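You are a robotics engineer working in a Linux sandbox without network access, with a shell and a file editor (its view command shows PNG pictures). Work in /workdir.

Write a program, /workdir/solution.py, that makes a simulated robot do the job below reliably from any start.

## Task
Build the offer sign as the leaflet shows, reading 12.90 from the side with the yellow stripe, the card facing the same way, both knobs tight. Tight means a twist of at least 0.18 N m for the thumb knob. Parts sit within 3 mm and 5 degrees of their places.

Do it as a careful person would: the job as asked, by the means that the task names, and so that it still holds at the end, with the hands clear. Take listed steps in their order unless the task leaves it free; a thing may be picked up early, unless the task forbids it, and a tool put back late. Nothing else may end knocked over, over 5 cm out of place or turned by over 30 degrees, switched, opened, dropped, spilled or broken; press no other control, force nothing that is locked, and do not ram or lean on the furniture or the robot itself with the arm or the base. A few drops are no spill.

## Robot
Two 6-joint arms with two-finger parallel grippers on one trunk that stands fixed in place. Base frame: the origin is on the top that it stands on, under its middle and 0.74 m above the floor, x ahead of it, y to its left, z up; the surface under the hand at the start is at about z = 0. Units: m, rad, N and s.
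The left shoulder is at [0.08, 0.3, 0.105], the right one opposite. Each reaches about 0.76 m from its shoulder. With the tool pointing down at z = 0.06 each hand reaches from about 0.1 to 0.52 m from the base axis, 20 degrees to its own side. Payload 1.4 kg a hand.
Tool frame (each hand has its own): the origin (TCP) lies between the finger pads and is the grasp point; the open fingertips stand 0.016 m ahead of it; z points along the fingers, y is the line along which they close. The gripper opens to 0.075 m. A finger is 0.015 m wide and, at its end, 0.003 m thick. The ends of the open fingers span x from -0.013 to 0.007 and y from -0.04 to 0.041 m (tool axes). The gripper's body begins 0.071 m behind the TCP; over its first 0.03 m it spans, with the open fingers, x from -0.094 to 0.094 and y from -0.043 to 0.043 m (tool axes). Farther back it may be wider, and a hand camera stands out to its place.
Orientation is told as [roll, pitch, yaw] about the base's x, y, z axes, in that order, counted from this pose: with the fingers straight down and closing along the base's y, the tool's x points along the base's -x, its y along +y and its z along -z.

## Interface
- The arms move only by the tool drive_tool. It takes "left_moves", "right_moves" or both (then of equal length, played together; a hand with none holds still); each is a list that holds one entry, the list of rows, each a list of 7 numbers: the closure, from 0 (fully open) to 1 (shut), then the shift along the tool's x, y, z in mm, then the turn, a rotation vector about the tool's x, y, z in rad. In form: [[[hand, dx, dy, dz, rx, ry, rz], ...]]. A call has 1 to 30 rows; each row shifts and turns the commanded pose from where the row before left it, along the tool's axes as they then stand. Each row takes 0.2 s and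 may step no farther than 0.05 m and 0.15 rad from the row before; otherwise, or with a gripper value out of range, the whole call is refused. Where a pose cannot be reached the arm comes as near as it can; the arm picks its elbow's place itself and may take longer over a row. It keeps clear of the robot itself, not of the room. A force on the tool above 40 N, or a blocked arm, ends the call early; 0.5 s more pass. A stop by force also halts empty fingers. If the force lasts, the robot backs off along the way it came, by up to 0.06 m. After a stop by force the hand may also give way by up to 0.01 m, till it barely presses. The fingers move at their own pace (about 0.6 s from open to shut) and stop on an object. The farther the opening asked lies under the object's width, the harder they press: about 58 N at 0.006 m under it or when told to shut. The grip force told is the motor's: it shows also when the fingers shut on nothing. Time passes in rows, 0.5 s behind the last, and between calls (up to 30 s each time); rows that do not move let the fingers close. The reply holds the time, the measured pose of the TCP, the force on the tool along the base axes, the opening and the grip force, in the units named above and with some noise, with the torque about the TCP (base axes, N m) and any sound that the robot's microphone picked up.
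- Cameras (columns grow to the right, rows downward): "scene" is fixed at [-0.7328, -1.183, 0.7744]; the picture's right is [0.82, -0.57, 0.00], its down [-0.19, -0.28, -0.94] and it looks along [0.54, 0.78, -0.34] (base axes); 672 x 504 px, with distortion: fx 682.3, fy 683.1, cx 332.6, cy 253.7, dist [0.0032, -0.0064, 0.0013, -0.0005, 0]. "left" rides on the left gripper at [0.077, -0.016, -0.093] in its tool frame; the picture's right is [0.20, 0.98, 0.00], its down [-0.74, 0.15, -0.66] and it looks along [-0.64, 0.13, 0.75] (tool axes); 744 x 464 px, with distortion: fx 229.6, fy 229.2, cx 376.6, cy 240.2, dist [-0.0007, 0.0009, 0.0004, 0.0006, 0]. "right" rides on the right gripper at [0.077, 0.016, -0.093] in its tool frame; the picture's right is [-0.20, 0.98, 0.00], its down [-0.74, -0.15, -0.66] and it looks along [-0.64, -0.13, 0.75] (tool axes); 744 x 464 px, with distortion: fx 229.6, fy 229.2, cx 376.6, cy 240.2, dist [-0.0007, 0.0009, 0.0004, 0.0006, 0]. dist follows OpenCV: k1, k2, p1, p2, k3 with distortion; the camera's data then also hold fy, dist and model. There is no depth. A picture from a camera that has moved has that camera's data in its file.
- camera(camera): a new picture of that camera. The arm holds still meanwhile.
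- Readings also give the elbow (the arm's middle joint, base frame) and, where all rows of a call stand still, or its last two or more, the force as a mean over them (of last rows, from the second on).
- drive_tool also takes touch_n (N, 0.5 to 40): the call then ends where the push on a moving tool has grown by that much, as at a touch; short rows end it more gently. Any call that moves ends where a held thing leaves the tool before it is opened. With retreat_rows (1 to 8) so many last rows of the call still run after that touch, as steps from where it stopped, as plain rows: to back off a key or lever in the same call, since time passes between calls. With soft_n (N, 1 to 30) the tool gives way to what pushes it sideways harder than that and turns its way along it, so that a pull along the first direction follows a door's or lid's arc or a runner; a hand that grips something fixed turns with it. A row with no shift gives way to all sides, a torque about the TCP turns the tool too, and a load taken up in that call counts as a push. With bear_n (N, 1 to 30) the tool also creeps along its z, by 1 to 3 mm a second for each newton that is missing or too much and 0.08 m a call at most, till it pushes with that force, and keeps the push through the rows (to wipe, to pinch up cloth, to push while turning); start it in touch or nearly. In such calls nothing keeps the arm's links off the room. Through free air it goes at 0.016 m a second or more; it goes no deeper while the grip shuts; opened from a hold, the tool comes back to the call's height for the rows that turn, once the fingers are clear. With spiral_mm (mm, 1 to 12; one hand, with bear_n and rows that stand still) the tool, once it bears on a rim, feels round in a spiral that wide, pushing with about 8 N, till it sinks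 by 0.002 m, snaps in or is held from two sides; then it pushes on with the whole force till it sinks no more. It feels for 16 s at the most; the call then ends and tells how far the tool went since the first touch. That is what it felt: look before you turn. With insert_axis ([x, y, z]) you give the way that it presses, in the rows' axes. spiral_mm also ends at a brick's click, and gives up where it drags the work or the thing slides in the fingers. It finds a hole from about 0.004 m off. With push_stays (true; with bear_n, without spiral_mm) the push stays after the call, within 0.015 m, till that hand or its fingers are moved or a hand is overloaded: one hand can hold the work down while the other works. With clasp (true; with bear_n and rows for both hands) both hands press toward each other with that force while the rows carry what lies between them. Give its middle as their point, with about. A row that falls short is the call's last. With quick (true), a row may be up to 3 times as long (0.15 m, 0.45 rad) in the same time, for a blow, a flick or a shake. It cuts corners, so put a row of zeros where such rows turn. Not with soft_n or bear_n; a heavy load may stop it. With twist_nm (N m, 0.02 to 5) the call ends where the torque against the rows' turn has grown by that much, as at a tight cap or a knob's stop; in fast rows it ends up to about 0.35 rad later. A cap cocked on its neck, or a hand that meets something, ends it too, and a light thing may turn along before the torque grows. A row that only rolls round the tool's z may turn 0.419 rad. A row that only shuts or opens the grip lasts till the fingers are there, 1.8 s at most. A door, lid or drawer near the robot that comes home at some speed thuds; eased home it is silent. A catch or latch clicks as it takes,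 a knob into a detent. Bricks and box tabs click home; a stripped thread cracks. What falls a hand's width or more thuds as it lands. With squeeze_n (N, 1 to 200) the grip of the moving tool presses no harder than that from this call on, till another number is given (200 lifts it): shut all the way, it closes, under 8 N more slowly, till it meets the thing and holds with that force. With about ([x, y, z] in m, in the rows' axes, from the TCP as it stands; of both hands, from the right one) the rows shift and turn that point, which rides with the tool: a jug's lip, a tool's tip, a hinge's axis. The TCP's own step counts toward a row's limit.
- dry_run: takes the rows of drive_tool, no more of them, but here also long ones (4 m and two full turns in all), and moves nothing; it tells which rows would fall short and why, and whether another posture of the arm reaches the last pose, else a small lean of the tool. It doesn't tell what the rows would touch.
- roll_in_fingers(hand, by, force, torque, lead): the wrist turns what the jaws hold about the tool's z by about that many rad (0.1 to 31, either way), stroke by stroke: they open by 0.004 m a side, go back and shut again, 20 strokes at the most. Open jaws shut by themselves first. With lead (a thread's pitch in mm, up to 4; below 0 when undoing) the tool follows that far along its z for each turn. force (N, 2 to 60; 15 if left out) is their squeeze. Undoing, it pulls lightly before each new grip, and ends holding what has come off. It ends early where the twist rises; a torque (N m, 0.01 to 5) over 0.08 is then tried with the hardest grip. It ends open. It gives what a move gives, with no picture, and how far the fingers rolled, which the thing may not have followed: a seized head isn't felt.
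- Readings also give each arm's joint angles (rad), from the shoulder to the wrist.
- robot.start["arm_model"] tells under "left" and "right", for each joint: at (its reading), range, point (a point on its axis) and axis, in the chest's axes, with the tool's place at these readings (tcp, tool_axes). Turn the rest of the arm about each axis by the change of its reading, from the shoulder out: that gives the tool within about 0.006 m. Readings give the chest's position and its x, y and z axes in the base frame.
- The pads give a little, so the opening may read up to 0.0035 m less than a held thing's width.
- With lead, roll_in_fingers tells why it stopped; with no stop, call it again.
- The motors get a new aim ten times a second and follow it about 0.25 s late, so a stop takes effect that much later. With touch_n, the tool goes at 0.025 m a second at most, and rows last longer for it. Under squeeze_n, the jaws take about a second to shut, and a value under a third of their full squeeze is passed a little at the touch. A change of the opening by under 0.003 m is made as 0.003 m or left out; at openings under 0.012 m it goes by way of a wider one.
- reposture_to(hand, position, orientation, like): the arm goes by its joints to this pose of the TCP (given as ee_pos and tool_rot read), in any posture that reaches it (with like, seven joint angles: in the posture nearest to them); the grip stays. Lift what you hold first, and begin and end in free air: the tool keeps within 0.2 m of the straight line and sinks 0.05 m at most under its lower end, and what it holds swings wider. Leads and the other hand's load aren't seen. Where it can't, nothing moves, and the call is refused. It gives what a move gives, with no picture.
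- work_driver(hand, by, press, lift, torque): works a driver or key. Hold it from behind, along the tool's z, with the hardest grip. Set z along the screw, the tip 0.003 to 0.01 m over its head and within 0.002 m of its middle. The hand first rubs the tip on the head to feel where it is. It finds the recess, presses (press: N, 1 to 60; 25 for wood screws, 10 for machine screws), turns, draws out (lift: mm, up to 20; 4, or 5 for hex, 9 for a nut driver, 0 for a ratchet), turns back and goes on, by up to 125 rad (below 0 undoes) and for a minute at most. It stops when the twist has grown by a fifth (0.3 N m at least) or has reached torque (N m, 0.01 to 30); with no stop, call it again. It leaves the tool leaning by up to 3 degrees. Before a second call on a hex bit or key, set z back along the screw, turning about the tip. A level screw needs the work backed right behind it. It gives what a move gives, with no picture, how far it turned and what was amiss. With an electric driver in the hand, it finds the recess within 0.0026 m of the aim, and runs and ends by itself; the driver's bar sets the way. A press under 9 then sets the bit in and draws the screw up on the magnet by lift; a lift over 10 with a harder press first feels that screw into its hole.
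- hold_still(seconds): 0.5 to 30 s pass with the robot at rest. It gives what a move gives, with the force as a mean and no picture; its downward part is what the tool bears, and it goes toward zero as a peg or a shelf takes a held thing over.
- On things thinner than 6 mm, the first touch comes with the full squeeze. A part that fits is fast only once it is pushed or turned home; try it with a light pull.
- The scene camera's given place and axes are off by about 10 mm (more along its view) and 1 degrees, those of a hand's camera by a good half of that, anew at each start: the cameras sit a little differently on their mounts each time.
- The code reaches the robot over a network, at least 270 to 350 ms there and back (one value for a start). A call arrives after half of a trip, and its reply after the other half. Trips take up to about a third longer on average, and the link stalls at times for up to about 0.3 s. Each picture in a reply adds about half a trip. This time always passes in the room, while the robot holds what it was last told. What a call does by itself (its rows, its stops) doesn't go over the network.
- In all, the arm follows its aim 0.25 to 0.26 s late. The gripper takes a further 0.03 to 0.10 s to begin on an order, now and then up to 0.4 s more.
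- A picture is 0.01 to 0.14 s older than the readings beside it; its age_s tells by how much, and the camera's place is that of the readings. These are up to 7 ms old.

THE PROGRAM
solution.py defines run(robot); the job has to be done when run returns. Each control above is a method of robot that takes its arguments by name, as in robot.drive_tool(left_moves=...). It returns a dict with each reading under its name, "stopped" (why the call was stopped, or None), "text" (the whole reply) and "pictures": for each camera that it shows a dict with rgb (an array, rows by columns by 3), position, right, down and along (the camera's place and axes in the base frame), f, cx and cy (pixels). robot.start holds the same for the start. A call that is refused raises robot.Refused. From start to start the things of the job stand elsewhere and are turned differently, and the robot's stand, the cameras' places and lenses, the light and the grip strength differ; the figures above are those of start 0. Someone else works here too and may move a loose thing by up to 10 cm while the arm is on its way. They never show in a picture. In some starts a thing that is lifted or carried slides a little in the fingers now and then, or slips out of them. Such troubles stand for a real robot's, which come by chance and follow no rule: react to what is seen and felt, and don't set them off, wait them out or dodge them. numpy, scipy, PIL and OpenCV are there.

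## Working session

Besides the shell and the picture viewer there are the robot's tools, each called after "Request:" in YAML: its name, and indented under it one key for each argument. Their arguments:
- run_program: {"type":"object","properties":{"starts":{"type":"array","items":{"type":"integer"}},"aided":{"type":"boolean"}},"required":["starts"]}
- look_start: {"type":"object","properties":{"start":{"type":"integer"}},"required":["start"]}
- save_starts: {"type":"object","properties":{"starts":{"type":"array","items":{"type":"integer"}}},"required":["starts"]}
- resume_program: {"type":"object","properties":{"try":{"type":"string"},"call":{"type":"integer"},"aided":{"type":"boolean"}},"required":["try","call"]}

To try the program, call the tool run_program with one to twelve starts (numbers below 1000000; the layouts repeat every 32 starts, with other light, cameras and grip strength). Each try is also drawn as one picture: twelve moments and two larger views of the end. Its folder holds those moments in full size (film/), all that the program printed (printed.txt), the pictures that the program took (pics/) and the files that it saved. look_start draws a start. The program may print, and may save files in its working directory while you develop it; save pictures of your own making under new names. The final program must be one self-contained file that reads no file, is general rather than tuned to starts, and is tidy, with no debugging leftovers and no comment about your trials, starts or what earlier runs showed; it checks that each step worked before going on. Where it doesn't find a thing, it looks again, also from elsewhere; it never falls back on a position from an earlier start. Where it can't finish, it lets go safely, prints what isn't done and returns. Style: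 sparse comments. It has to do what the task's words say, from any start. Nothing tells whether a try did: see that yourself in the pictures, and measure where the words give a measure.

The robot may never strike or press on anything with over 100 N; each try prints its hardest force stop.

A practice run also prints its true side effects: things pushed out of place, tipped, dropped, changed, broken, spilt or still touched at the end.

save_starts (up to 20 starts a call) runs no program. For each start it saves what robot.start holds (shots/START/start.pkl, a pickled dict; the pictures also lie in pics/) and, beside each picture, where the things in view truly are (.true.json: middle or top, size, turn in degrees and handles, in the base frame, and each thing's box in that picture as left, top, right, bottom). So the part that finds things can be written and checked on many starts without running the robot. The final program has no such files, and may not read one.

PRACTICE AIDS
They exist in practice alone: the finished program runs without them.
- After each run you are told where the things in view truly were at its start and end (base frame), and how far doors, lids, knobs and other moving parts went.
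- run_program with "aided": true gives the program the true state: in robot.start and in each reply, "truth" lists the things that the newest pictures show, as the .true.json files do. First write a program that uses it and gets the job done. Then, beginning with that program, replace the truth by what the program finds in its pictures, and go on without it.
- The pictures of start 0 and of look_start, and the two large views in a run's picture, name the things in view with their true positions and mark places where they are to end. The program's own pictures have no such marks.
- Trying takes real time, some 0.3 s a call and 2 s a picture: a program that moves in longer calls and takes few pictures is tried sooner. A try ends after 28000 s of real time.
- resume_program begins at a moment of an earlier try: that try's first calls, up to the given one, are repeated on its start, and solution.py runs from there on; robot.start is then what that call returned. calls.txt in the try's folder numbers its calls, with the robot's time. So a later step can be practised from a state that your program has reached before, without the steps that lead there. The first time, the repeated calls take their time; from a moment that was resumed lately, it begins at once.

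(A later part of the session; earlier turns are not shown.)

```bash
cd /workdir; cat src/h_plan.py src/q_rake.py; cat dev/r_all.py
```

```text
# ---------------------------------------------------------------- keeping clear

# The walls and the neighbouring kit, and what is assumed until the table has been looked over,
# all in the frame of the sign's base.
SURROUNDINGS = [block((-2, 2), (0.48, 1.5), (-0.1, 1)), block((-2, -0.87), (-1, 1), (-0.1, 1)),
                block((0.585, 1.6), (-0.08, 0.5), (-0.1, 0.08)), block((0.75, 1.6), (0.2, 0.5), (-0.1, 0.27))]
UNSEEN = [block((-0.8, 0.8), (-0.12, 0.5), (-0.1, 0.165)), block((-0.3, 0.8), (0.26, 0.5), (-0.1, 0.26))]
SHOULDERS = [block((0.01, 0.11), (y - 0.05, y + 0.05), (0.03, 0.16)) for y in (0.3, -0.3)]
# The robot may refuse to bring these balls together.
HAND_BULK = np.array([[-0.028, 0, -0.052, 0.09], [0.075, -0.028, -0.12, 0.03]])
ARM_FEET = grid([0.035], [0.3, -0.3], [0.03], [0.1])
LEVERS = np.array([0.4, 0.4, 0.35, 0.22, 0.2, 0.13])
LOW_THINGS = block((-1, 1), (-1, 1), (-0.1, 0.045))
ROOMY = 0.035
PARK = np.array([1.0, -0.45, 1.4, 1.3, 0, 0])


def mirrored(arm, q):
    """A posture of the left arm, as this arm takes it."""
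    return q * [arm.side, 1, 1, 1, arm.side, arm.side]


def gaps_to_boxes(centres, radii, boxes):
    """How far each ball stays from all boxes, up to ROOMY."""
    points, radii = centres.reshape(-1, 3), np.broadcast_to(radii, centres.shape[:-1]).ravel()
    order, gaps = np.argsort(points[:, 2] - radii), np.full(len(points), ROOMY)
    points, radii = points[order], radii[order]
    lowest, reach = points[:, 2] - radii - ROOMY, radii.max() + ROOMY
    low, high = points.min(0) - reach, points.max(0) + reach
    for T, half in boxes:
        extent = abs(axes(T)) @ half
        if (pos(T) + extent > low).all() and (pos(T) - extent < high).all():
            n = np.searchsorted(lowest, T[2, 3] + extent[2])
            outside = abs((points[:n] - pos(T)) @ axes(T)) - half
            depth = np.minimum(np.maximum(np.maximum(outside[:, 0], outside[:, 1]), outside[:, 2]), 0)
            gaps[:n] = np.minimum(gaps[:n], norm(np.maximum(outside, 0)) + depth - radii[:n])
    return gaps[np.argsort(order)].reshape(centres.shape[:-1])


def gaps_to_balls(centres, radii, others, other_radii):
    square = ((centres ** 2).sum(-1)[..., None] + (others ** 2).sum(-1)[..., None, :]
              - 2 * centres @ others.swapaxes(-1, -2))
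    return (np.sqrt(np.maximum(square, 0)) - other_radii).min(-1) - radii


def gap_to_feet(arm, q):
    bulk = apply(arm.tool(q), HAND_BULK[:, :3] * [1, arm.side, 1])
    return gaps_to_balls(bulk, HAND_BULK[:, 3], ARM_FEET[:, :3], ARM_FEET[:, 3]).min(1)


def posture_pool(arm):
    """Random postures in which the hand is ahead of the robot and points downward, and the arm leans on its shoulder."""
    pool = []
    for q in RNG.uniform([-2, -0.9, 0.5, -1.2, -1.3, -1.95], [2, 1.6, 2.7, 1.47, 1.3, 1.95], (25, 10000, 6)):
        tool = shifted(chain(q)[2], arm.home)
        q = q[(tool[:, 2, 3] > 0.06) & (tool[:, 2, 3] < 0.42) & (tool[:, 2, 2] < -0.2) & (tool[:, 0, 3] > 0)]
        pool.append(q[weight_torque(q)[:, 1] > 0.5])
    return np.vstack(pool)[:25000]


class Planner(Sight):
    """Works out postures and paths that keep the arms clear of everything known."""

    def __init__(self):
        super().__init__()
        self.base = self.add("base", BASE)
        self.unseen = UNSEEN
        self.pools = {arm: posture_pool(arm) for arm in self.arms}
        self.windows = {}

    def other(self, arm):
        return self.arms[arm is self.arms[0]]

    def obstacles(self, skip=()):
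        if self.base.T is None:
            return list(FIXTURES)
        return self.boxes(skip) + SHOULDERS + [(self.base.T @ T, half) for T, half in SURROUNDINGS + self.unseen]

    def gaps(self, arm, q, gap, groups, load=None, working=False, alone=False):
        """For each posture the gaps to groups of boxes, the table, the arm itself, the arms' feet and the other arm.

        load is a carried thing's points in the tool's frame. At work the fingers' gaps count
        for more than they are. Alone, the other arm is taken to be parked.
        """
        if not len(q):
            return np.zeros((0, len(groups) + 4))
        if len(q) > 400:
            gap = np.broadcast_to(gap, len(q))
            return np.vstack([self.gaps(arm, q[k], gap[k], groups, load, working, alone)
                              for k in np.array_split(np.arange(len(q)), len(q) // 300 + 1)])
        centres, radii = arm.balls(q, gap)
        fingers = 2 * len(FINGER)
        radii = radii + np.r_[np.zeros(fingers + len(PALM)), np.full(LIMB_BALLS, 0.006)]
        upper, upper_radii = centres[:, -LIMB_BALLS:][:, :4], radii[-LIMB_BALLS:][:4]
        hand = np.arange(len(radii) - LIMB_BALLS)
        if load is not None:
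            centres = np.concatenate([apply(arm.tool(q), load), centres], 1)
            radii, hand = np.r_[np.zeros(len(load)), radii], np.arange(len(hand) + len(load))
        rest = np.r_[hand, len(hand) + np.arange(2, LIMB_BALLS)]
        deft = working * (rest < fingers)
        columns = [(gaps_to_boxes(centres[:, rest], radii[rest], boxes) * (1 + 1.2 * deft)).min(1) for boxes in groups]
        columns += [((centres[:, rest, 2] - radii[rest]) * (1 + 5 * deft)).min(1),
                    gaps_to_balls(centres[:, hand[::3]], radii[hand[::3]], upper, upper_radii).min(1),
                    0.02 + gap_to_feet(arm, q) / 3 if working else gap_to_feet(arm, q),
                    self.gap_to_arm(self.other(arm), centres, radii, alone)]
        return np.stack(columns, 1)

    def gap_to_arm(self, arm, centres, radii, parked):
        balls, sizes = arm.balls(mirrored(arm, PARK) if parked else arm.q, arm.gap)
        near = ((centres > balls.min(0) - 0.14) & (centres < balls.max(0) + 0.14)).all(-1).any(1)
        gaps, kept = np.full(len(centres), ROOMY), np.r_[0:2 * len(FINGER):4, 2 * len(FINGER):len(sizes)]
        balls, sizes = balls[kept], sizes[kept]
        if arm.held and not parked:
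            carried = apply(arm.tool(), self.load_of(arm))[::2]
            balls, sizes = np.vstack([balls, carried]), np.r_[sizes, np.zeros(len(carried))]
        gaps[near] = gaps_to_balls(centres[near], radii, balls, sizes).min(1) - 0.015
        return gaps

    def clearance(self, arm, q, gap, boxes, load=None, working=False, alone=False):
        return self.gaps(arm, q, gap, [boxes], load, working, alone).min(1)

    def load_of(self, arm):
        return apply(arm.held.T, arm.held.shape.rim) if arm.held else None

    def route(self, arm, goal):
        """Corners of a joint path from the arm's posture to goal, found by growing a tree from either end."""
        boxes, load, ends = self.obstacles([arm.held]), self.load_of(arm), np.array([arm.goal, goal])
        levers = LEVERS + (0 if load is None else norm(load).max() / 2)
        gaps = partial(self.gaps, arm, gap=max(arm.gap, FULL_GAP * (1 - arm.closure)), load=load)
        if not within_limits(goal, 0):
            raise Trouble(f"out of the {arm.name} arm's reach")
        if gaps(ends, groups=[[LOW_THINGS]])[:, 0].min() > 0.014:
            boxes.append(LOW_THINGS)
        # Near an end the way may be as narrow as it is there, but only toward what makes it narrow.
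        kinds = [3, 1] @ np.digitize(gaps(ends, groups=[[box] for box in boxes])[:, :len(boxes)], [0.012, 0.028])
        groups = [list(itertools.compress(boxes, kinds == kind)) for kind in set(kinds)]
        room = gaps(ends, groups=groups)

        def lengths(a, b):
            return norm((a[:, None] - b) * levers)

        def free_share(a, b):
            counts = (norm((b - a) * levers) / 0.012).astype(int) + 2
            which = np.repeat(np.arange(len(b)), counts)
            t = np.concatenate([np.arange(1, count + 1) / count for count in counts])
            q = b[which] + (1 - t[:, None]) * (a - b)[which]
            needed = np.minimum((room + 0.15 * lengths(q, ends)[..., None]).min(1) - 0.002, margin)
            blocked = (gaps(q, groups=groups) < needed).any(1)
            shares = np.ones(len(b))
            np.minimum.at(shares, which[blocked], (t - 1 / counts[which])[blocked])
            return shares

        def straightened(path):
            path, corners = np.array(path), []
            while len(path) > 1:
                path = path[1 + max(np.flatnonzero(free_share(path[0], path[1:]) == 1), default=0):]
                corners.append(path[0])
            return corners

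        trees = [[[end]] for end in ends]
        for attempt in range(200):
            margin, side = np.interp(attempt, [8, 70], [0.028, 0.012]), attempt % 2
            nodes, others = (np.array([path[-1] for path in trees[k]]) for k in (side, 1 - side))
            apart = lengths(nodes[-30:], others)
            k = apart.min(1).argsort()[:6]
            pairs = np.c_[k + len(nodes) - len(apart), apart.argmin(1)[k]]
            for a, b in pairs[free_share(nodes[pairs[:, 0]], others[pairs[:, 1]]) == 1][:1]:
                return straightened((trees[side][a] + trees[1 - side][b][::-1])[::1 - 2 * side])
            origins = nodes[RNG.integers(len(nodes), size=24)]
            tools, steps = arm.tool(origins[:8]), RNG.uniform(0, 0.08, (2, 8, 1))
            targets = np.vstack([arm.solve(shifted(tools, steps[0] * EZ - steps[1] * tools[:, :3, 2])),
                                 origins[8:] + 0.35 * RNG.normal(size=(16, 6)), RNG.choice(self.pools[arm], 6),
                                 mirrored(arm, PARK)])
            targets = targets[within_limits(targets)]
            apart = lengths(targets, nodes)
            parents = apart.argmin(1)
            steps = (targets - nodes[parents]) * np.minimum(0.15 / (apart.min(1) + 1e-6), 1)[:, None]
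            shares = free_share(nodes[parents], nodes[parents] + steps)
            trees[side] += [trees[side][k] + [nodes[k] + share * step]
                            for k, share, step in zip(parents, shares, steps) if share > 0.3]
        raise Trouble(f"no free way for the {arm.name} arm")

    def viewpoint(self, arm, points, merit, skip=(), taboo=()):
        """The posture from which the arm's camera sees points best, and its worth; taboo are further boxes.

        merit turns what shows (postures by points) and the rays from the points to the camera into a worth.
        """
        pool, picture = RNG.permutation(self.pools[arm])[:2500000 // len(points)], self.windows[arm]

        def view(q):
            cameras = arm.tool(q) @ arm.lens()
            shown = picture.lookup(picture.window, picture.pixels(apply(inv(cameras), points)))
            return shown, pos(cameras)[:, None] - points, q

        def worth(shown, rays, q):
            return merit(shown, rays, q) - 0.06 * norm((q - arm.goal) * LEVERS)

        pool = pool[np.argsort(-np.concatenate([worth(*view(q)) for q in np.array_split(pool, 16)]))]
        boxes, load, free = self.obstacles([arm.held]) + list(taboo), self.load_of(arm), []
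        for q in np.array_split(pool[:3000], 15):
            if len(free) < 60:
                free += list(q[self.clearance(arm, q, FULL_GAP, boxes, load) > 0.03])
        if not free:
            return arm.goal, -np.inf
        shown, rays, q = view(np.array(free[:80]))
        boxes, other = self.boxes([*skip, arm.held]), self.other(arm)
        own, sizes = arm.balls(q, FULL_GAP)
        for row, eye, centres in zip(shown, rays[:, 0] + points[0], own):
            balls = np.vstack([np.c_[centres, sizes][-LIMB_BALLS:], np.column_stack(other.balls(other.q, other.gap))])
            row *= ~(behind(eye, points, boxes, 0.001) | behind_balls(eye, points, balls))
        worths = worth(shown, rays, q)
        return q[worths.argmax()], worths.max()
# ---------------------------------------------------------------- drawing far things nearer

Stroke = namedtuple("Stroke", "cost arm poses press pushed")
# How far past the thing's middle and under its top the fingertips go, their push, the stroke's length and a cost.
RAKINGS = [(past, 0.007, 0, past + length, 10 * past - 15 * length) for past, length in grid([0.024, 0.034, 0.048], [0.04, 0.1])]
RAKINGS.append((0.007, -0.002, 4, 0.035, 3))


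class Raker(Turner):
    """Draws a thing that lies too far away to be grasped over the table, with the shut fingers behind it or on it."""

    def rake_strokes(self, arm, thing, low):
        fixed = self.obstacles(low)
        swing, pitch, roll = grid(np.arange(-0.6, 0.61, 0.15), np.arange(0.3, 1, 0.08), [-1.6, 0, 1.6]).T
        offsets = [0, -0.2, 0.2, -0.35, 0.35] if thing in self.rails else [0]
        for offset, veer, raking in itertools.product(offsets, [0, -0.3, 0.3, -0.6, 0.6], RAKINGS):
            past, depth, press, length, cost = raking
            spot = apply(thing.T, offset * thing.shape.size * EX) * [1, 1, 2]
            bearing = np.arctan2(*(spot - arm.home)[1::-1])
            pull = -length * rot(2, bearing + veer)[:, 0]
            swept = apply(shifted(thing.T, np.outer(np.linspace(0.2, 0.9, 8), pull)), thing.shape.rim)
            turns = rot(2, bearing + swing) @ rot(1, -pitch) @ rot(2, roll) @ DOWN
            stages = np.array([0.03 * EZ, 0 * EZ, pull / 2, pull, pull + 0.03 * EZ])[:, None]
            poses = frame(spot - past * unit(pull) - depth * EZ + stages - turns @ TIP, turns)
            q = arm.solve(poses)
            room = 1.0 * (within_limits(q).all(0) & (gaps_to_boxes(swept, 0, fixed).min() > 0.015))
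            for stage, boxes in zip(q, [self.obstacles([thing] if press else [])] * 2 + [fixed] * 3):
                left = room > 0.008
                room[left] = np.minimum(room[left], self.clearance(arm, stage[left], 0, boxes, working=True, alone=True))
            pushed = [each for each in low if each is not thing and gaps_to_boxes(swept, 0, each.boxes()).min() < 0.01]
            costs = (cost + pitch + abs(swing) / 2 + ramp(room, 0.025, 0.008) + ramp(q[1, :, 2] - ELBOW_BEND, 0.7, 0.2)
                     + 3 * norm(spot - arm.home) - 2 * abs(offset) + abs(veer) + 2 * len(pushed))
            for k in np.flatnonzero(room > 0.008):
                yield Stroke(costs[k], arm, poses[:, k], press, pushed)

    def best_stroke(self, thing):
        low = [each for each in self.loose_things() if each in (thing, *self.rails, *self.knobs)]
        strokes = [stroke for arm in self.arms if thing.T[2, 3] < 0.016 for stroke in self.rake_strokes(arm, thing, low)]
        return min(strokes, key=lambda stroke: stroke.cost, default=None)

    def rake(self, thing, stroke):
        """Gives the things that have been moved."""
        arm, drive = stroke.arm, self.drive
        pull, poses = pos(stroke.poses[3]) - pos(stroke.poses[1]), inv(thing.T) @ stroke.poses
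        note("rake " + arm.name, [stroke.cost, stroke.press, norm(pull), len(stroke.pushed)], thing)
        self.park(self.other(arm))
        self.go(arm, self.stand_off(arm, thing.T @ poses[0], 0.06))
        self.check_table(arm, thing)
        drive.grip(arm, 0, LIGHT_GRIP)
        poses = thing.T @ poses
        self.go(arm, arm.solve(poses[0]))
        drive.line(arm, poses[1], push=0)
        note("landed", r1(apply(inv(thing.T) @ arm.tool(), TIP)), thing)
        for T in poses[[1, 3]]:
            drive.line(arm, T, 0.003, drive.lead(arm, arm.solve(T), -stroke.press * EZ, TIP))
            note("dragged", r1(apply(inv(thing.T) @ arm.tool(), TIP)), thing)
        drive.line(arm, shifted(arm.tool(), 0.03 * EZ), push=0)
        for each in (thing, *stroke.pushed):
            self.put(each, shifted(each.T, 0.7 * pull))
        return [thing, *stroke.pushed]
def drive_steps(job,robot,first=0):
    t0=time.process_time();steps=job.steps()
    try:
        for k,(name,step) in enumerate(steps):
            if k<first: continue
            say('=====',name,'call',robot.n,'cpu',round(time.process_time()-t0),'clock',robot.last.get('clock'))
            step();dump(job,'s%d.pkl'%k,None if k==0 else 3)
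            if k==0: print('BAD',faults(job,list(robot.truth.values())))
        print('DONE')
    except Exception as e:
        print('FAILED in',name,repr(e));say(traceback.format_exc());dump(job,'fail.pkl')
    try: job.clear_hands()
    except Exception as e: print('clear',repr(e));say(traceback.format_exc())
    import resource
    print('cpu',round(time.process_time()-t0),'calls',robot.n,'rss',resource.getrusage(0).ru_maxrss//1024)
def run(robot):
    robot=Rec(robot);job=JOB[0]=Builder(robot);drive_steps(job,robot)
```

```bash
cd /workdir; cat src/b_arm.py; grep -v ODD runs/035_start189/log.txt | tail -30; grep ODD runs/035_start189/log.txt | tail -5 | cut -c1-700; ls runs/035_start189
```

```text
# ---------------------------------------------------------------- the arms

DOWN = np.diag([-1.0, 1.0, -1.0])
LOW = np.array([-2.58, -1.535, 0.035, -1.535, -1.535, -2.059])
HIGH = np.array([2.58, 2.059, 3.054, 1.535, 1.535, 2.059])
UPPER_ARM, FOREARM, WRIST_DROP = 0.264, np.array([0.245, 0, 0.06]), 0.074
ELBOW_BEND = np.arctan2(FOREARM[2], FOREARM[0])
WRIST_TO_TCP = np.array([0.044, 0, 0.1663])
STIFFNESS = np.array([80.0, 80, 80, 10, 10, 10])
FRICTION_LAG = np.array([7, 15, 14, 14, 12, 11]) * 1e-3
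FULL_GAP = 0.075

# Rows of an arm's calibration: per joint an offset, a drift, sag under weight, play against the
# travel, play under weight and a gain; then the mount's and the camera's six small errors.
OFFSET, DRIFT, SAG, PLAY, SLACK, GAIN, MOUNT, LENS = range(8)
CAL_MEAN, CAL_SPREAD = np.zeros((2, 8, 6))
CAL_MEAN[SAG] = np.array([0, 0.8, 1.4, 4, 1, 0]) * 1e-3
CAL_MEAN[PLAY] = np.array([-3, -1, -0.4, -0.8, -1.5, -1.7]) * 1e-3
CAL_MEAN[MOUNT, 4] = -0.013
CAL_SPREAD[:] = np.array([[10, 12, 12, 45, 28, 45], [1, 2, 1.2, 1.5, 2.5, 2.5], [0, 0.7, 1.2, 3, 3, 3],
                          [1.5, 1, 1, 1.2, 2.5, 2], [0, 1.5, 0.5, 2, 2, 2], [3, 3, 2, 2, 4, 2],
                          [12, 6, 4, 10, 10, 8], [5, 5, 5, 7, 7, 7]]) * 1e-3


def chain(q):
    """Joint points, joint axes and the tool's frame, counted from the shoulder."""
    q = np.moveaxis(q, -1, 0)
    swing = rot(2, q[0])
    wrist = swing @ rot(1, q[1] + q[2] + q[3] - np.pi)
    hand = wrist @ rot(0, q[4])
    R = hand @ rot(2, q[5]) @ DOWN
    shoulder = 0.02 * swing[..., 0]
    elbow = shoulder + UPPER_ARM * (swing @ rot(1, q[1]))[..., 2]
    knuckle = elbow + swing @ rot(1, q[1] + q[2] - np.pi / 2) @ FOREARM
    centre = knuckle - WRIST_DROP * wrist[..., 2]
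    points = np.stack([0 * shoulder, shoulder, elbow, knuckle, centre, centre], -2)
    pitch = swing[..., 1]
    spindles = np.stack([swing[..., 2], pitch, pitch, pitch, wrist[..., 0], hand[..., 2]], -2)
    return points, spindles, frame(centre + R @ WRIST_TO_TCP, R)


def joint_angles(T):
    """Inverse of chain; NaN where the pose is out of reach."""
    centre = pos(T) - axes(T) @ WRIST_TO_TCP
    swing = np.arctan2(centre[..., 1], centre[..., 0])
    M = rot(2, -swing) @ axes(T) @ DOWN
    pitch = np.arctan2(M[..., 0, 2], M[..., 2, 2])
    r = norm(centre[..., :2]) - 0.02 + WRIST_DROP * np.sin(pitch)
    z = centre[..., 2] + WRIST_DROP * np.cos(pitch)
    fore = norm(FOREARM)
    c = (r * r + z * z - UPPER_ARM ** 2 - fore ** 2) / (2 * UPPER_ARM * fore)
    bend = np.arccos(np.where((abs(c) < 1) & (norm(centre[..., :2]) > 0.05), c, np.nan))
    lean = np.arctan2(r, z) - np.arctan2(fore * np.sin(bend), UPPER_ARM + fore * np.cos(bend))
    elbow = bend + ELBOW_BEND
    return np.stack([swing, lean, elbow, pitch + np.pi - lean - elbow,
                     -np.arcsin(np.clip(M[..., 1, 2], -1, 1)),
                     np.arctan2(M[..., 1, 0], M[..., 1, 1])], -1)


def within_limits(q, margin=0.05):
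    return ((q > LOW + margin) & (q < HIGH - margin)).all(-1) & (q[..., 2] > ELBOW_BEND + 0.2)


def weight_torque(q):
    points, spindles, tool = chain(q)
    centres = np.concatenate([(points[..., 1:5, :] + points[..., 2:, :]) / 2,
                              apply(tool, [[-0.04, 0, -0.095]])], -2)
    weights = -9.81 * np.array([1.47, 0.98, 0.47, 0.35, 0.6])
    borne = np.triu(np.ones((6, 6)))[:, 1:] * weights
    levers = borne @ centres - borne.sum(1)[:, None] * points
    return (np.cross(levers, EZ) * spindles).sum(-1)


def finger_thickness(z):
    return np.interp(z, [-0.053, -0.012, 0.016], [0.0245, 0.0072, 0.0023])


FINGER_BACK = np.array([[-53, -48, -39, -29, -14, 16], [-91, -72, -56, -45, -30, -6]]) * MM


def finger_back(z):
    return np.interp(z, *FINGER_BACK)


def finger_balls():
    """Balls (x, y, z, radius) that fill a finger, with small ones along its edges; y counts from the pad."""
    balls = []
    for z in np.array([14.5, 9, 3, -4, -12, -21, -31, -43, -60]) * MM:
        r = finger_thickness(z) / 2
        back, front = finger_back(z + r / 3) + r, 0.007 - r
        count = int((front - back) / max(1.8 * r, 0.007)) + 2
        balls += [(x, r, z, r) for x in np.linspace(back, front, count)]
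    balls += [(finger_back(z) + 0.0015, 0.0015, z, 0.0015) for z in np.arange(0.006, -0.016, -0.004)]
    balls += [(0.0055, 0.0015, z, 0.0015) for z in np.arange(-0.002, -0.025, -0.006)]
    balls += [(0.005, finger_thickness(z) - 0.002, z, 0.003) for z in np.arange(-0.025, -0.06, -0.008)]
    for x in np.arange(-0.031, -0.09, -0.0065):
        z = np.interp(x, *FINGER_BACK[::-1])
        balls += [(x + 0.002, y, z - 0.003, 0.0035) for y in (0.0055, finger_thickness(z) - 0.002)]
    return np.array(balls)


FINGER, LIMB_BALLS = finger_balls(), 13
PALM = np.vstack([grid(np.linspace(-0.085, -0.003, 6), [-0.034, -0.016, 0, 0.016, 0.034], [-0.079], [0.0105]),
                  grid([-0.022, -0.011, 0], [-0.018, -0.006, 0.006, 0.018], [-0.07], [0.008]),
                  grid([-0.044], [0], [-0.105, -0.13, -0.16, -0.19], [0.033]),
                  [(x, -0.003 - 0.17 * x, -0.111, 0.007) for x in np.arange(0, 0.07, 0.011)],
                  [(0.088, -0.019, -0.106, 0.017)]])


def pose_told(reply, name):
    turn = Rotation.from_euler("xyz", reply[name + "_tool_rot"]).as_matrix()
    return frame(reply[name + "_ee_pos"], turn @ DOWN)


def camera_told(shot):
    return frame(shot["position"], exp_rot(log_rot(np.array([shot["right"], shot["down"], shot["along"]]).T)))


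class Arm:
    """An arm's state as read, and its true shape as far as the pictures have told it."""

    def __init__(self, name, index):
        self.name, self.side = name, 1 if name == "left" else -1
        self.home = np.array([0.06, 0.3 * self.side, 0.105])
        self.cal, self.slots = CAL_MEAN.copy(), index + np.arange(CAL_MEAN.size).reshape(8, 6)
        self.q = self.aim = self.goal = None
        self.way, self.lean, self.seen_at, self.bias = np.zeros((4, 6))
        self.lag = FRICTION_LAG.copy()
        self.gap, self.closure, self.held, self.held_gap = FULL_GAP, 0.0, None, 0.0

    def has_lost(self):
        return self.held is not None and self.gap < 0.45 * self.held_gap

    def read(self, reply):
        q = np.array(reply[self.name + "_joint angles"])[[0, 1, 3, 4, 5, 6]]
        self.q = (q - [0, 0, 0, 0, np.pi / 2, 0]) * [-self.side, 1, 1, 1, self.side, self.side]
        self.gap = reply[self.name + "_finger_gap"]
        self.read_pose(pose_told(reply, self.name))

    def read_pose(self, T):
        """A told pose has finer steps than the told joint angles."""
        q = joint_angles(shifted(T, -self.home))
        if abs(q - self.q).max() < 0.1:
            self.q = q

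    def terms(self, q, way):
        torque, one = weight_torque(q), np.ones_like(q)
        return np.stack([one, one, torque, way * one, np.tanh(torque / 0.03),
                         q - [0, 0.5, 1.3, 1, 0, 0]], -2)

    def error(self, q, way):
        return (self.terms(q, way) * self.cal[:MOUNT]).sum(-2)

    def mount(self):
        return nudged(frame(self.home), self.cal[MOUNT])

    def lens(self):
        s = self.side
        R = np.array([[0.2028 * s, 0.9792, 0], [-0.7388, 0.153 * s, -0.6563],
                      [-0.6427, 0.1331 * s, 0.7545]]).T
        return nudged(frame([0.0775, -0.0168 * s, -0.0938], exp_rot(log_rot(R))), self.cal[LENS])

    def links(self, q=None, way=0):
        if q is None:
            q, way = self.q, self.way
        points, spindles, tool = chain(q + self.error(q, way))
        mount = self.mount()
        return apply(mount, points), spindles @ axes(mount).T, mount @ tool

    def tool(self, q=None, way=0):
        return self.links(q, way)[2]

    def solve(self, T, way=0):
        """The readings at which the tool truly stands at T."""
        q = joint_angles(inv(self.mount()) @ T)
        return q - self.error(q - self.cal[OFFSET], way)

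    def jacobian(self, q, way=0):
        points, spindles, _ = self.links(q, way)
        return np.vstack([np.cross(points, spindles).T, spindles.T])

    def balls(self, q, gap):
        """Centres and radii of balls that fill the arm, the fingers first."""
        points, spindles, tool = self.links(q)
        hand = np.vstack([FINGER, FINGER * [1, -1, 1, 1], PALM * [1, self.side, 1, 1]])
        spread = np.repeat([EY / 2, -EY / 2, 0 * EY], [len(FINGER), len(FINGER), len(PALM)], 0)
        shoulder, elbow, knuckle, centre = np.moveaxis(points[..., 1:5, :], -2, 0)
        bow = unit(np.cross(knuckle - elbow, spindles[..., 2, :]))
        motor = spindles[..., 4, :]
        limbs = [(shoulder + t * (elbow - shoulder), 0.048) for t in (0.4, 0.6, 0.8, 1)]
        limbs += [(elbow + t * (knuckle - elbow) + 0.045 * (1 - t) * bow, 0.04)
                  for t in (0.2, 0.36, 0.52, 0.68, 0.84)]
        limbs += [(knuckle, 0.048), (centre + 0.045 * motor, 0.036), (centre + 0.08 * motor, 0.039),
                  ((knuckle + centre) / 2 + 0.04 * motor, 0.036)]
        centres = np.concatenate([apply(tool, hand[:, :3] + np.multiply.outer(gap, spread)),
                                  np.stack([c for c, _ in limbs], -2)], -2)
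        return centres, np.r_[hand[:, 3], [r for _, r in limbs]]
===== the price call 237 cpu 56 clock 587.7
 237 plan [0.4216 1.     1.     0.    ] tile . bel [97.2, 208.6, 24.7] tilt [-0.2, -5.6] yaw -0.7 err [0.2, 1.6, -0.3] -0.7 t0
 243 check [ 0.9773 -1.     -1.      1.    ] tile . bel [97.2, 208.6, 24.7] tilt [-0.3, -6.1] yaw -0.7 err [0.2, 1.6, -0.3] -0.7 t0
 245 check [0.9245 1.     1.     0.9841] tile . bel [97.2, 208.7, 24.7] tilt [-0.6, -6.5] yaw -0.6 err [0.2, 1.7, -0.3] -0.6 t0
 247 at None tile . bel [97.2, 208.6, 24.7] tilt [-0.7, -6.6] yaw -0.6 err [0.2, 1.6, -0.3] -0.6 t0
 250 residual [-0.0008  0.0003 -0.0039]
 253 residual [-0.0015  0.0005 -0.0033]
 254 gap 0.0164
 256 lifted None tile . bel [93.6, 206.8, 45.4] tilt [12.6, -8.3] yaw -0.8 err [0.6, 1.8, 0.4] 0.2 t1 hand [4.6, 0.6, 14.7]
 258 watch 2.3167
 262 both [0.76 1.  ] tile . bel [-6.3, -1.1, 154.4] tilt [5.2, 11.0] yaw -0.4 err [0.7, -0.1, 1.4] -0.4 t1 hand [4.1, 0.5, 16.0]
 265 both [0.963  0.9375] tile . bel [-4.3, 0.2, 131.7] tilt [-5.6, -3.4] yaw -0.4 err [0.7, 0.2, 0.7] -0.4 t1 hand [3.8, 0.5, 15.3]
 273 both [0.8846 0.9355] tile . bel [-3.1, 0.6, 129.0] tilt [1.7, 6.1] yaw -0.5 err [0.9, 0.6, 1.0] -0.5 t1 hand [4.0, 0.8, 16.1]
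 274 down 0.010 -0.0006 tile . bel [-2.6, 0.2, 82.5] tilt [-0.4, -4.7] yaw -0.1 err [0.4, 1.2, 0.5] -1.1 t1 hand [4.2, 0.3, 15.3]
 275 down 0.010 0.0005 tile . bel [-4.8, -0.6, 83.5] tilt [0.3, -4.5] yaw -0.1 err [0.2, 1.4, 0.5] -1.1 t1 hand [4.5, 0.1, 15.2]
 276 down 0.000 0.0008 tile . bel [-3.0, -0.4, 73.8] tilt [-0.4, -11.7] yaw -0.3 err [1.0, 0.6, 0.8] -1.3 t1 hand [4.0, 0.8, 15.9]
 280 both [0.7568 0.7727] tile . bel [-3.3, -0.7, 73.4] tilt [3.3, -8.0] yaw -0.3 err [-0.3, 0.3, 0.4] -1.3 t0
 872 plan None tile 2 bel [291.8, -52.1, 25.0] tilt [-2.8, 1.3] yaw -153.0 err [1.8, -0.1, -0.0] -0.0 t0
1596 plan None tile 2 bel [291.8, -52.1, 25.0] tilt [-2.8, 1.3] yaw -153.0 err [1.8, -0.1, -0.0] -0.0 t0
Traceback (most recent call last):
  File "solution.py", line 3121, in drive_steps
    step();dump(job,'s%d.pkl'%k,None if k==0 else 3)
    ~~~~^^
  File "solution.py", line 2919, in fit_tiles
    self.install(tile, seats)
    ~~~~~~~~~~~~^^^^^^^^^^^^^
  File "solution.py", line 2877, in install
    raise OutOfReach(f"the {thing.name} is out of reach")
<run_path>.OutOfReach: the tile 2 is out of reach

ODD 1592 ["right hand would fall short: row 12 (row 12: the arm would meet the robot's body; short by 0.026 m and 0.122 rad; no clear posture reaches the last pose from here; it does with the tool turned by [-0.244, 0.454, -0.087] rad about the base axes)"]
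ODD 1593 ["right hand would fall short: row 12 (row 12: the arm would meet the robot's body; short by 0.027 m and 0.14 rad; no clear posture reaches the last pose from here; it does with the tool turned by [-0.122, 0.227, -0.07] rad about the base axes)"]
ODD 1594 ["right hand would fall short: row 12 (row 12: the arm would meet the robot's body; short by 0.026 m and 0.122 rad; no clear posture reaches the last pose from here; it does with the tool turned by [-0.244, 0.454, -0.087] rad about the base axes)"]
ODD 1595 ["right hand would fall short: row 12 (row 12: the arm would meet the robot's body; short by 0.027 m and 0.14 rad; no clear posture reaches the last pose from here; it does with the tool turned by [-0.122, 0.227, -0.07] rad about the base axes)"]
ODD 1596 ["right hand would fall short: row 12 (row 12: the arm would meet the robot's body; short by 0.026 m and 0.122 rad; no clear posture reaches the last pose from here; it does with the tool turned by [-0.244, 0.454, -0.087] rad about the base axes)"]
calls.txt
fail.pkl
film
film.png
log.txt
looks.pkl
pics
printed.txt
s0.pkl
s1.pkl
s2.pkl
s3.pkl
solution.py
truths.pkl
```

```bash
cd /workdir; export OMP_NUM_THREADS=1; cat > dev/a1.py <<'E'
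from off import *
j=restore('/workdir/runs/035_start189/fail.pkl')
t=[x for x in j.tiles if x.name=='tile 2'][0]
print(r1(pos(t.T)),np.degrees(yaw_of(t.T)))
for x in j.known(): print(x.name,r1(pos(x.T)),round(np.degrees(yaw_of(x.T))))
g=grasps_of(t.shape)
for arm in j.arms:
    c=j.fetch_costs(arm,t)
    ks=np.flatnonzero(np.isfinite(c));print(arm.name,len(ks),len(c))
    if not len(ks): continue
    q=arm.solve(t.T@g.poses[ks]);f=gap_to_feet(arm,q)
    print('feet',np.round(np.percentile(f,[0,10,50,90,100])*1000))
    o=np.argsort(c[ks]+g.costs[ks])
    for i in o[:12]: print(round(c[ks[i]]+g.costs[ks[i]],2),round(f[i]*1000),np.round(q[i],2),g.widths[ks[i]])
    print('..')
    for i in np.argsort(-f)[:12]: print(round(c[ks[i]]+g.costs[ks[i]],2),round(f[i]*1000),np.round(q[i],2),g.widths[ks[i]])
E
python dev/a1.py; cat dev/body4.py; grep ODD runs/035_start189/log.txt | grep -c "no clear"; grep -c dry_run runs/035_start189/calls.txt
```

```text
[152.6, -244.6, 25.0] 116.75949188276294
base [206.0, 47.0, 18.0] -90
holder [320.8, 79.9, 12.1] -93
leaflet [557.4, -155.0, 133.3] -90
card [344.6, 78.7, 43.1] -93
post [206.6, 147.1, 98.1] -90
post [205.4, -53.1, 99.4] 180
tile rail [206.0, 47.1, 47.0] -90
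card rail [339.3, 319.6, 10.1] -100
top rail [433.3, 462.0, 5.8] -74
tile 9 [274.0, -190.2, 24.8] -159
tile 1 [326.6, -65.6, 25.0] 112
tile 0 [375.1, -153.4, 24.7] -27
tile 6 [189.9, -234.0, 24.9] -93
tile 3 [270.5, -305.4, 25.1] -87
tile 2 [152.6, -244.6, 25.0] 117
tile . [205.2, 50.3, 73.4] -91
knob [516.3, 290.4, 9.6] -150
knob [134.1, 430.1, 10.0] -58
left 9 2944
feet [-41. -40. -38. -36. -35.]
1.94 -39 [-1.52  0.5   1.82 -0.22  0.39  0.18] 0.014
1.95 -39 [-1.52  0.51  1.79 -0.21  0.39  0.18] 0.014
1.96 -41 [-1.52  0.52  1.78 -0.21  0.38  0.18] 0.014
2.02 -37 [-1.53  0.48  1.83 -0.22  0.39  0.18] 0.014
2.03 -38 [-1.52  0.49  1.81 -0.21  0.39  0.18] 0.014
2.05 -37 [-1.53  0.47  1.86 -0.23  0.4   0.19] 0.014
2.05 -40 [-1.52  0.52  1.77 -0.2   0.38  0.18] 0.014
2.13 -36 [-1.53  0.47  1.85 -0.23  0.4   0.19] 0.014
2.25 -35 [-1.54  0.45  1.87 -0.23  0.4   0.19] 0.014
..
2.25 -35 [-1.54  0.45  1.87 -0.23  0.4   0.19] 0.014
2.13 -36 [-1.53  0.47  1.85 -0.23  0.4   0.19] 0.014
2.05 -37 [-1.53  0.47  1.86 -0.23  0.4   0.19] 0.014
2.02 -37 [-1.53  0.48  1.83 -0.22  0.39  0.18] 0.014
2.03 -38 [-1.52  0.49  1.81 -0.21  0.39  0.18] 0.014
1.95 -39 [-1.52  0.51  1.79 -0.21  0.39  0.18] 0.014
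1.94 -39 [-1.52  0.5   1.82 -0.22  0.39  0.18] 0.014
2.05 -40 [-1.52  0.52  1.77 -0.2   0.38  0.18] 0.014
1.96 -41 [-1.52  0.52  1.78 -0.21  0.38  0.18] 0.014
right 212 2944
feet [-51. -44. -39. -34. -31.]
1.03 -37 [-0.27 -0.26  2.51  1.22  0.29 -0.78] 0.014
1.05 -36 [-0.46  0.18  2.43  1.27  0.43 -0.47] 0.014
1.05 -37 [-0.16 -0.39  2.53  1.22  0.21 -0.91] 0.014
1.05 -37 [-0.41  0.03  2.46  1.25  0.4  -0.57] 0.014
1.06 -37 [-0.35 -0.12  2.49  1.23  0.35 -0.67] 0.014
1.07 -38 [-0.03 -0.5   2.54  1.22  0.12 -1.05] 0.014
1.1 -35 [-0.41  0.01  2.45  1.28  0.4  -0.57] 0.014
1.11 -36 [-0.47  0.25  2.41  1.28  0.45 -0.44] 0.014
1.13 -35 [-0.35 -0.13  2.47  1.26  0.35 -0.67] 0.014
1.13 -35 [-0.09 -0.47  2.53  1.22  0.11 -1.  ] 0.014
1.14 -32 [-0.06 -0.49  2.51  1.26  0.12 -1.03] 0.014
1.15 -38 [-0.47  0.28  2.42  1.24  0.45 -0.44] 0.014
..
1.21 -31 [-0.08 -0.48  2.5   1.26  0.11 -1.  ] 0.014
1.22 -32 [-0.21 -0.37  2.49  1.25  0.2  -0.86] 0.014
1.44 -32 [ 0.07 -0.57  2.51  1.26  0.   -1.16] 0.014
1.17 -32 [-0.29 -0.26  2.48  1.27  0.28 -0.76] 0.014
1.21 -32 [-0.37 -0.12  2.46  1.28  0.34 -0.65] 0.014
1.21 -32 [-0.09 -0.48  2.51  1.24  0.11 -1.  ] 0.014
1.17 -32 [-0.19 -0.39  2.49  1.26  0.21 -0.88] 0.014
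1.27 -32 [-0.43  0.02  2.43  1.3   0.39 -0.55] 0.014
2.25 -32 [ 0.26 -0.62  2.51  1.28 -0.13 -1.35] 0.014
1.14 -32 [-0.06 -0.49  2.51  1.26  0.12 -1.03] 0.014
1.47 -32 [-0.47  0.17  2.4   1.32  0.43 -0.46] 0.014
1.56 -33 [-0.48  0.23  2.39  1.33  0.44 -0.43] 0.014
from lay import *
D=np.load('/workdir/data/body.npz');home=np.array([.06,.3,.105])
Q=np.vstack([D['good'],D['real'],D['bad']]);y=np.r_[np.zeros(len(D['good'])),np.ones(len(D['real'])),2*np.ones(len(D['bad']))].astype(int)
T=shifted(chain(Q)[2],home);col=[(160,160,160),(0,160,0),(0,0,255)]
ims=[]
for p in([0,0,0],[-.044,0,-.08],[-.044,0,-.166]):
    c=apply(T,p)
    for mode in(0,1):
        im=np.full((500,500,3),255,np.uint8)
        for ci,yi in zip(c,y):
            u=(int(100+ci[0]*1000),int(500-(ci[1]-.05)*1000)) if mode==0 else (int(norm(ci[:2]-home[:2])*1500),int(480-ci[2]*1500))
            cv2.circle(im,u,3 if yi==2 else 2,col[yi],-1)
        if mode==0: cv2.circle(im,(160,250),40,(255,0,0))
        cv2.rectangle(im,(0,0),(499,499),(0,0,0));ims.append(im)
sheet(ims[::2]+ims[1::2],3)
1316
1317
```

View /workdir/runs/035_start189/film.png

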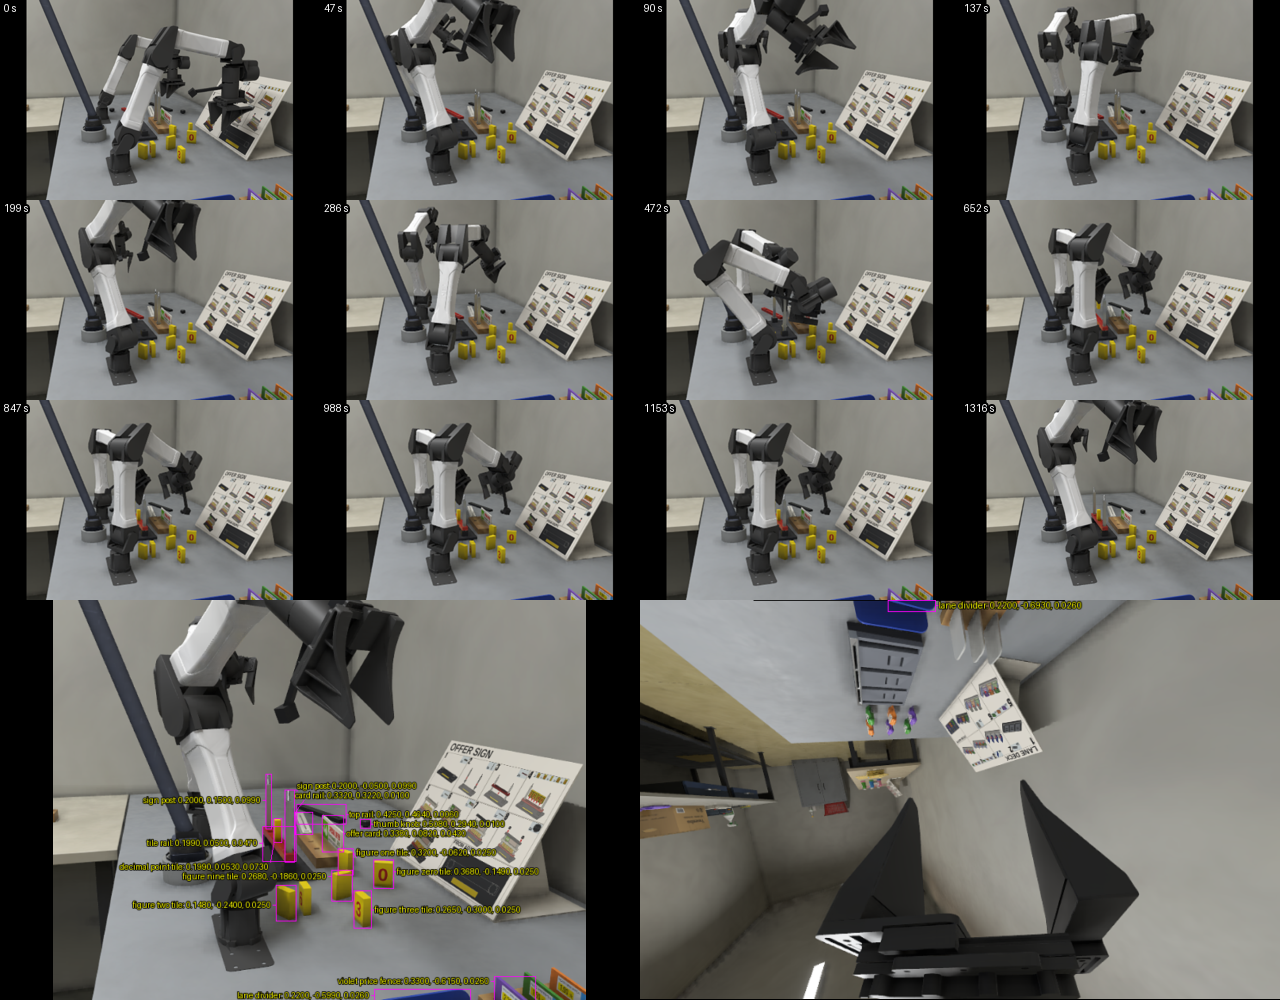

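```bash
cd /workdir; grep ODD runs/035_start189/log.txt | grep -c "left hand would"; ls runs | grep -E "start(29|61|93|125|157)$"; cat dev/r_probe.py | head -30; cat tools/build.py; cat > dev/r_guard.py <<'E'
def run(robot):
    robot,j=resume('/workdir/runs/035_start189/s3.pkl',robot,Builder)
    t=[x for x in j.tiles if x.name=='tile 2'][0];g=grasps_of(t.shape);out=[]
    for arm in j.arms:
        tools=t.T@g.poses;q=arm.solve(tools)
        ok=within_limits(q)&(tools[:,2,2]<0.05)&(apply(tools,HAND_CORNERS)[...,2].min(-1)>0.001)
        ks=np.flatnonzero(ok);print(arm.name,len(ks))
        for k in ks:
            rows=np.c_[np.zeros(12),rows_through(np.linspace(arm.aim,q[k],13))].round(9)
            try: text=robot._r.dry_run(**{arm.name+'_moves':[rows.tolist()]})['text']
            except robot.Refused as e: text='REFUSED '+str(e)
            out.append((arm.name,k,q[k],text))
    pickle.dump(out,open('guard.pkl','wb'))
E
python tools/build.py dev/common.py dev/r_guard.py; grep "=====" runs/035_start189/log.txt
```

```text
0
028_start29
def run(robot):
    job=Builder(robot);arm=job.arms[0];d=job.drive
    for a in job.arms: d.rise(a);job.park(a)
    job.go(arm,np.array([0,0.0,1.6,1.3,0,0]))
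    pool=RNG.uniform([-2.3,-1.1,1.2,-0.5,-1,-1.95],[2.3,0.8,2.95,1.5,1,1.95],(200000,6))
    T=shifted(chain(pool)[2],arm.home)
    pool=pool[(T[:,2,3]>0.015)&(T[:,2,3]<0.16)&(T[:,2,2]<-0.3)&(T[:,0,3]>0)&(T[:,0,3]<0.2)&(T[:,1,3]>-0.05)][:3000]
    pool=pool[job.clearance(arm,pool,0.04,FIXTURES+SHOULDERS)>0.003][:700]
    out=[]
    for k,q in enumerate(pool):
        up=joint_angles(shifted(chain(q)[2],0*EZ))
        path=np.linspace(arm.aim,q,13)
        rows=np.c_[np.zeros(12),rows_through(path)].round(9)
        try: r=robot.dry_run(left_moves=[rows.tolist()]);t=r['text']
        except robot.Refused as e: t='REF '+str(e)
        out.append((path,t))
        if k<12: print(np.round(q,2),t[:500])
    pickle.dump(out,open('probe.pkl','wb'))
import glob,sys,os
def source(extra=()):
    return '\n\n'.join(open(f).read().rstrip('\n')+'\n' for f in sorted(glob.glob('/workdir/src/[a-z]*.py'))+list(extra))
def load(extra=()):
    """build the library as module 'sol'"""
    os.makedirs('/tmp/b',exist_ok=True);p='/tmp/b/sol%d.py'%os.getpid();open(p,'w').write(source(extra))
    import importlib.util
    sp=importlib.util.spec_from_file_location('sol',p);m=importlib.util.module_from_spec(sp);sys.modules['sol']=m;sp.loader.exec_module(m)
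    import numpy as np;np.set_printoptions(precision=4,suppress=True,linewidth=170)
    return m
if __name__=='__main__':
    s=source(sys.argv[1:])
    if len(sys.argv)==1: s=''.join(l for l in s.splitlines(True) if not l.lstrip().startswith(('note(','keep(')))
    open('/workdir/solution.py','w').write(s)
===== finding the parts call 3 cpu 0 clock 2.6
===== drawing far parts nearer call 121 cpu 43 clock 327.4
===== the posts call 121 cpu 46 clock 327.4
===== the tile rail call 197 cpu 51 clock 489.8
===== the price call 237 cpu 56 clock 587.7
```

```bash
cd /workdir; sed -n 232,242p runs/035_start189/calls.txt; cat dev/r_tiles.py | head -20; grep -v ODD runs/028_start29/log.txt | grep -E "plan|=====|rouble|Error" | head -40; cat runs/028_start29/printed.txt | tail
```

```text
232 579.2 s drive_tool
233 581.3 s drive_tool
234 583.2 s drive_tool
235 587.7 s drive_tool
236 588.0 s camera
237 588.6 s camera
238 591.2 s reposture_to
239 596.2 s drive_tool
240 598.1 s drive_tool
241 599.3 s reposture_to
242 604.8 s drive_tool
def run(robot):
    robot,job=resume('/workdir/runs/014_start1/rail.pkl',robot,Handler);d=job.drive;job.pictures=[]
    rail=job.rails[0];rail.T=rail.T@frame(R=rot(2,np.pi));job.tile=true_tiles(job)
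    try:
        for m in '.2910':
            install(job,job.tile[m],tile_seats(rail,m));dump(job,'tile%s.pkl'%m,12)
        install(job,job.rails[1],rail_seats(job.base,CARD_RAIL,[0,.015]));job.rails[1].T=job.base.T@place(CARD_RAIL);dump(job,'cardrail.pkl',12)
        install(job,job.card,card_seats(job.rails[1]));dump(job,'card.pkl',12)
        install(job,job.rails[2],rail_seats(job.base,TOP_RAIL,[0]));dump(job,'top.pkl',12)
    except Exception: print(traceback.format_exc()[-700:])
    dump(job,'end.pkl')
===== finding the parts call 3 cpu 0 clock 2.8
===== drawing far parts nearer call 130 cpu 59 clock 341.5
===== the posts call 130 cpu 62 clock 341.5
 130 plan [0.1752 1.     1.     0.    ] post bel [-63.5, 96.4, 91.0] tilt [5.4, 4.0] yaw -2.7 err [0.5, 1.4, 0.0] -0.7 t0
 180 plan [0.3454 1.     1.     0.    ] post bel [-3.6, 92.8, 90.8] tilt [0.5, 2.7] yaw -3.5 err [0.4, 0.8, -0.2] -1.5 t0
===== the tile rail call 223 cpu 72 clock 536.7
 224 plan [1.3933 1.     1.     0.01  ] tile rail bel [-301.0, 27.1, 7.2] tilt [3.0, 2.2] yaw -165.1 err [-1.0, 0.1, 0.2] -0.1 t0
===== the price call 266 cpu 80 clock 637.4
 266 plan [0.4198 1.     1.     0.    ] tile . bel [97.3, 208.0, 24.7] tilt [0.3, -5.6] yaw -0.0 err [0.3, 1.0, -0.3] -0.0 t0
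 314 plan [ 2.7201 -1.      0.      0.    ] tile 2 bel [291.5, -52.4, 25.1] tilt [-4.8, -0.5] yaw -152.8 err [1.5, -0.4, 0.1] 0.2 t0
 342 plan [0.8384 1.     1.     0.    ] tile 2 bel [189.8, -21.6, 25.0] tilt [-0.1, -0.1] yaw 49.5 err [0.8, -0.6, 0.0] -0.5 t0
 388 plan [ 0.7989 -1.      1.      0.    ] tile 9 bel [236.5, 68.6, 25.1] tilt [-3.5, -4.5] yaw -69.9 err [0.5, 0.6, 0.1] -0.9 t0
 431 plan [ 2.2967 -1.      0.      0.    ] tile 1 bel [111.8, 120.4, 25.1] tilt [-0.9, -11.1] yaw -158.2 err [-0.2, 0.4, 0.1] -0.2 t0
 460 plan [1.1063 1.     1.     0.    ] tile 1 bel [14.1, -91.8, 25.0] tilt [0.7, 0.5] yaw -1.2 err [0.1, 0.2, -0.0] -0.2 t0
 495 plan [1.1742 1.     1.     0.    ] tile 0 bel [199.4, 169.2, 24.8] tilt [-3.2, -5.8] yaw 63.0 err [0.4, 1.2, -0.2] 0.0 t0
===== the card rail call 544 cpu 119 clock 1211.3
 544 plan [0.6788 1.     1.     0.    ] card rail bel [-273.1, 132.0, 10.0] tilt [2.6, -6.7] yaw -9.4 err [-1.1, 0.0, -0.0] -0.4 t0
===== the card call 599 cpu 126 clock 1311.5
 599 plan [0.0898 1.     1.     0.    ] card bel [-32.5, 137.5, 43.1] tilt [-0.1, 0.4] yaw -2.0 err [0.5, 0.5, 0.1] -0.0 t0
===== the top rail call 650 cpu 133 clock 1396.9
 650 plan [0.7851 1.     1.     0.    ] top rail bel [-415.7, 225.5, 5.6] tilt [0.2, 0.9] yaw 16.5 err [-1.7, 0.5, -0.4] -0.5 t0
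===== the knobs call 687 cpu 137 clock 1468.5
 688 plan [0.4384 1.     1.     0.    ] knob bel [-382.6, -73.5, 10.2] tilt [0.9, -2.4] yaw -60.2 err [-0.6, -0.5, 0.2] 43.8 t0
 890 plan [0.4811 1.     1.     0.    ] knob bel [-244.5, 308.9, 9.3] tilt [-1.0, -0.7] yaw 73.1 err [-0.5, 0.9, -0.7] -26.9 t0
ODD 308 ["right hand would fall short: row 12 (row 12: the arm would meet the robot's body; short by 0.024 m and 0.035 rad; no clear posture reaches the last pose from here; it does with the tool turned by [-0.227, 0.454, 0.087] rad about the base axes)"]
ODD 309 ["right hand would fall short: row 12 (row 12: the arm would meet the robot's body; short by 0.026 m and 0.035 rad; no clear posture reaches the last pose from here; it does with the tool turned by [-0.244, 0.471, 0.017] rad about the base axes)"]
ODD 310 ["right hand would fall short: row 12 (row 12: the arm would meet the robot's body; short by 0.026 m and 0.035 rad; no clear posture reaches the last pose from here; it does with the tool turned by [-0.244, 0.471, 0.017] rad about the base axes)"]
ODD 311 ["right hand would fall short: row 12 (row 12: the arm would meet the robot's body; short by 0.024 m and 0.035 rad; no clear posture reaches the last pose from here; it does with the tool turned by [-0.227, 0.454, 0.087] rad about the base axes)"]
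ODD 312 ["right hand would fall short: row 12 (row 12: the arm would meet the robot's body; short by 0.017 m and 0.017 rad; no clear posture reaches the last pose from here; it does with the tool turned by [-0.105, 0.209, 0.105] rad about the base axes)"]
ODD 313 ["right hand would fall short: row 12 (row 12: the arm would meet the robot's body; short by 0.02 m and 0.017 rad; no clear posture reaches the last pose from here; it does with the tool turned by [-0.227, 0.454, 0.157] rad about the base axes)"]
ODD 314 ['right hand would fall short: row 8, 9, 10, 11, 12 (row 8: the arm would meet the other arm; short by 0.031 m and 0.244 rad; no clear posture reaches the last pose from here; it does with the tool turned by [-0.122, 0.227, -0.07] rad about the base axes)']
ODD 688 ['every row is in reach']
DONE
cpu 159 calls 1087 rss 529
```

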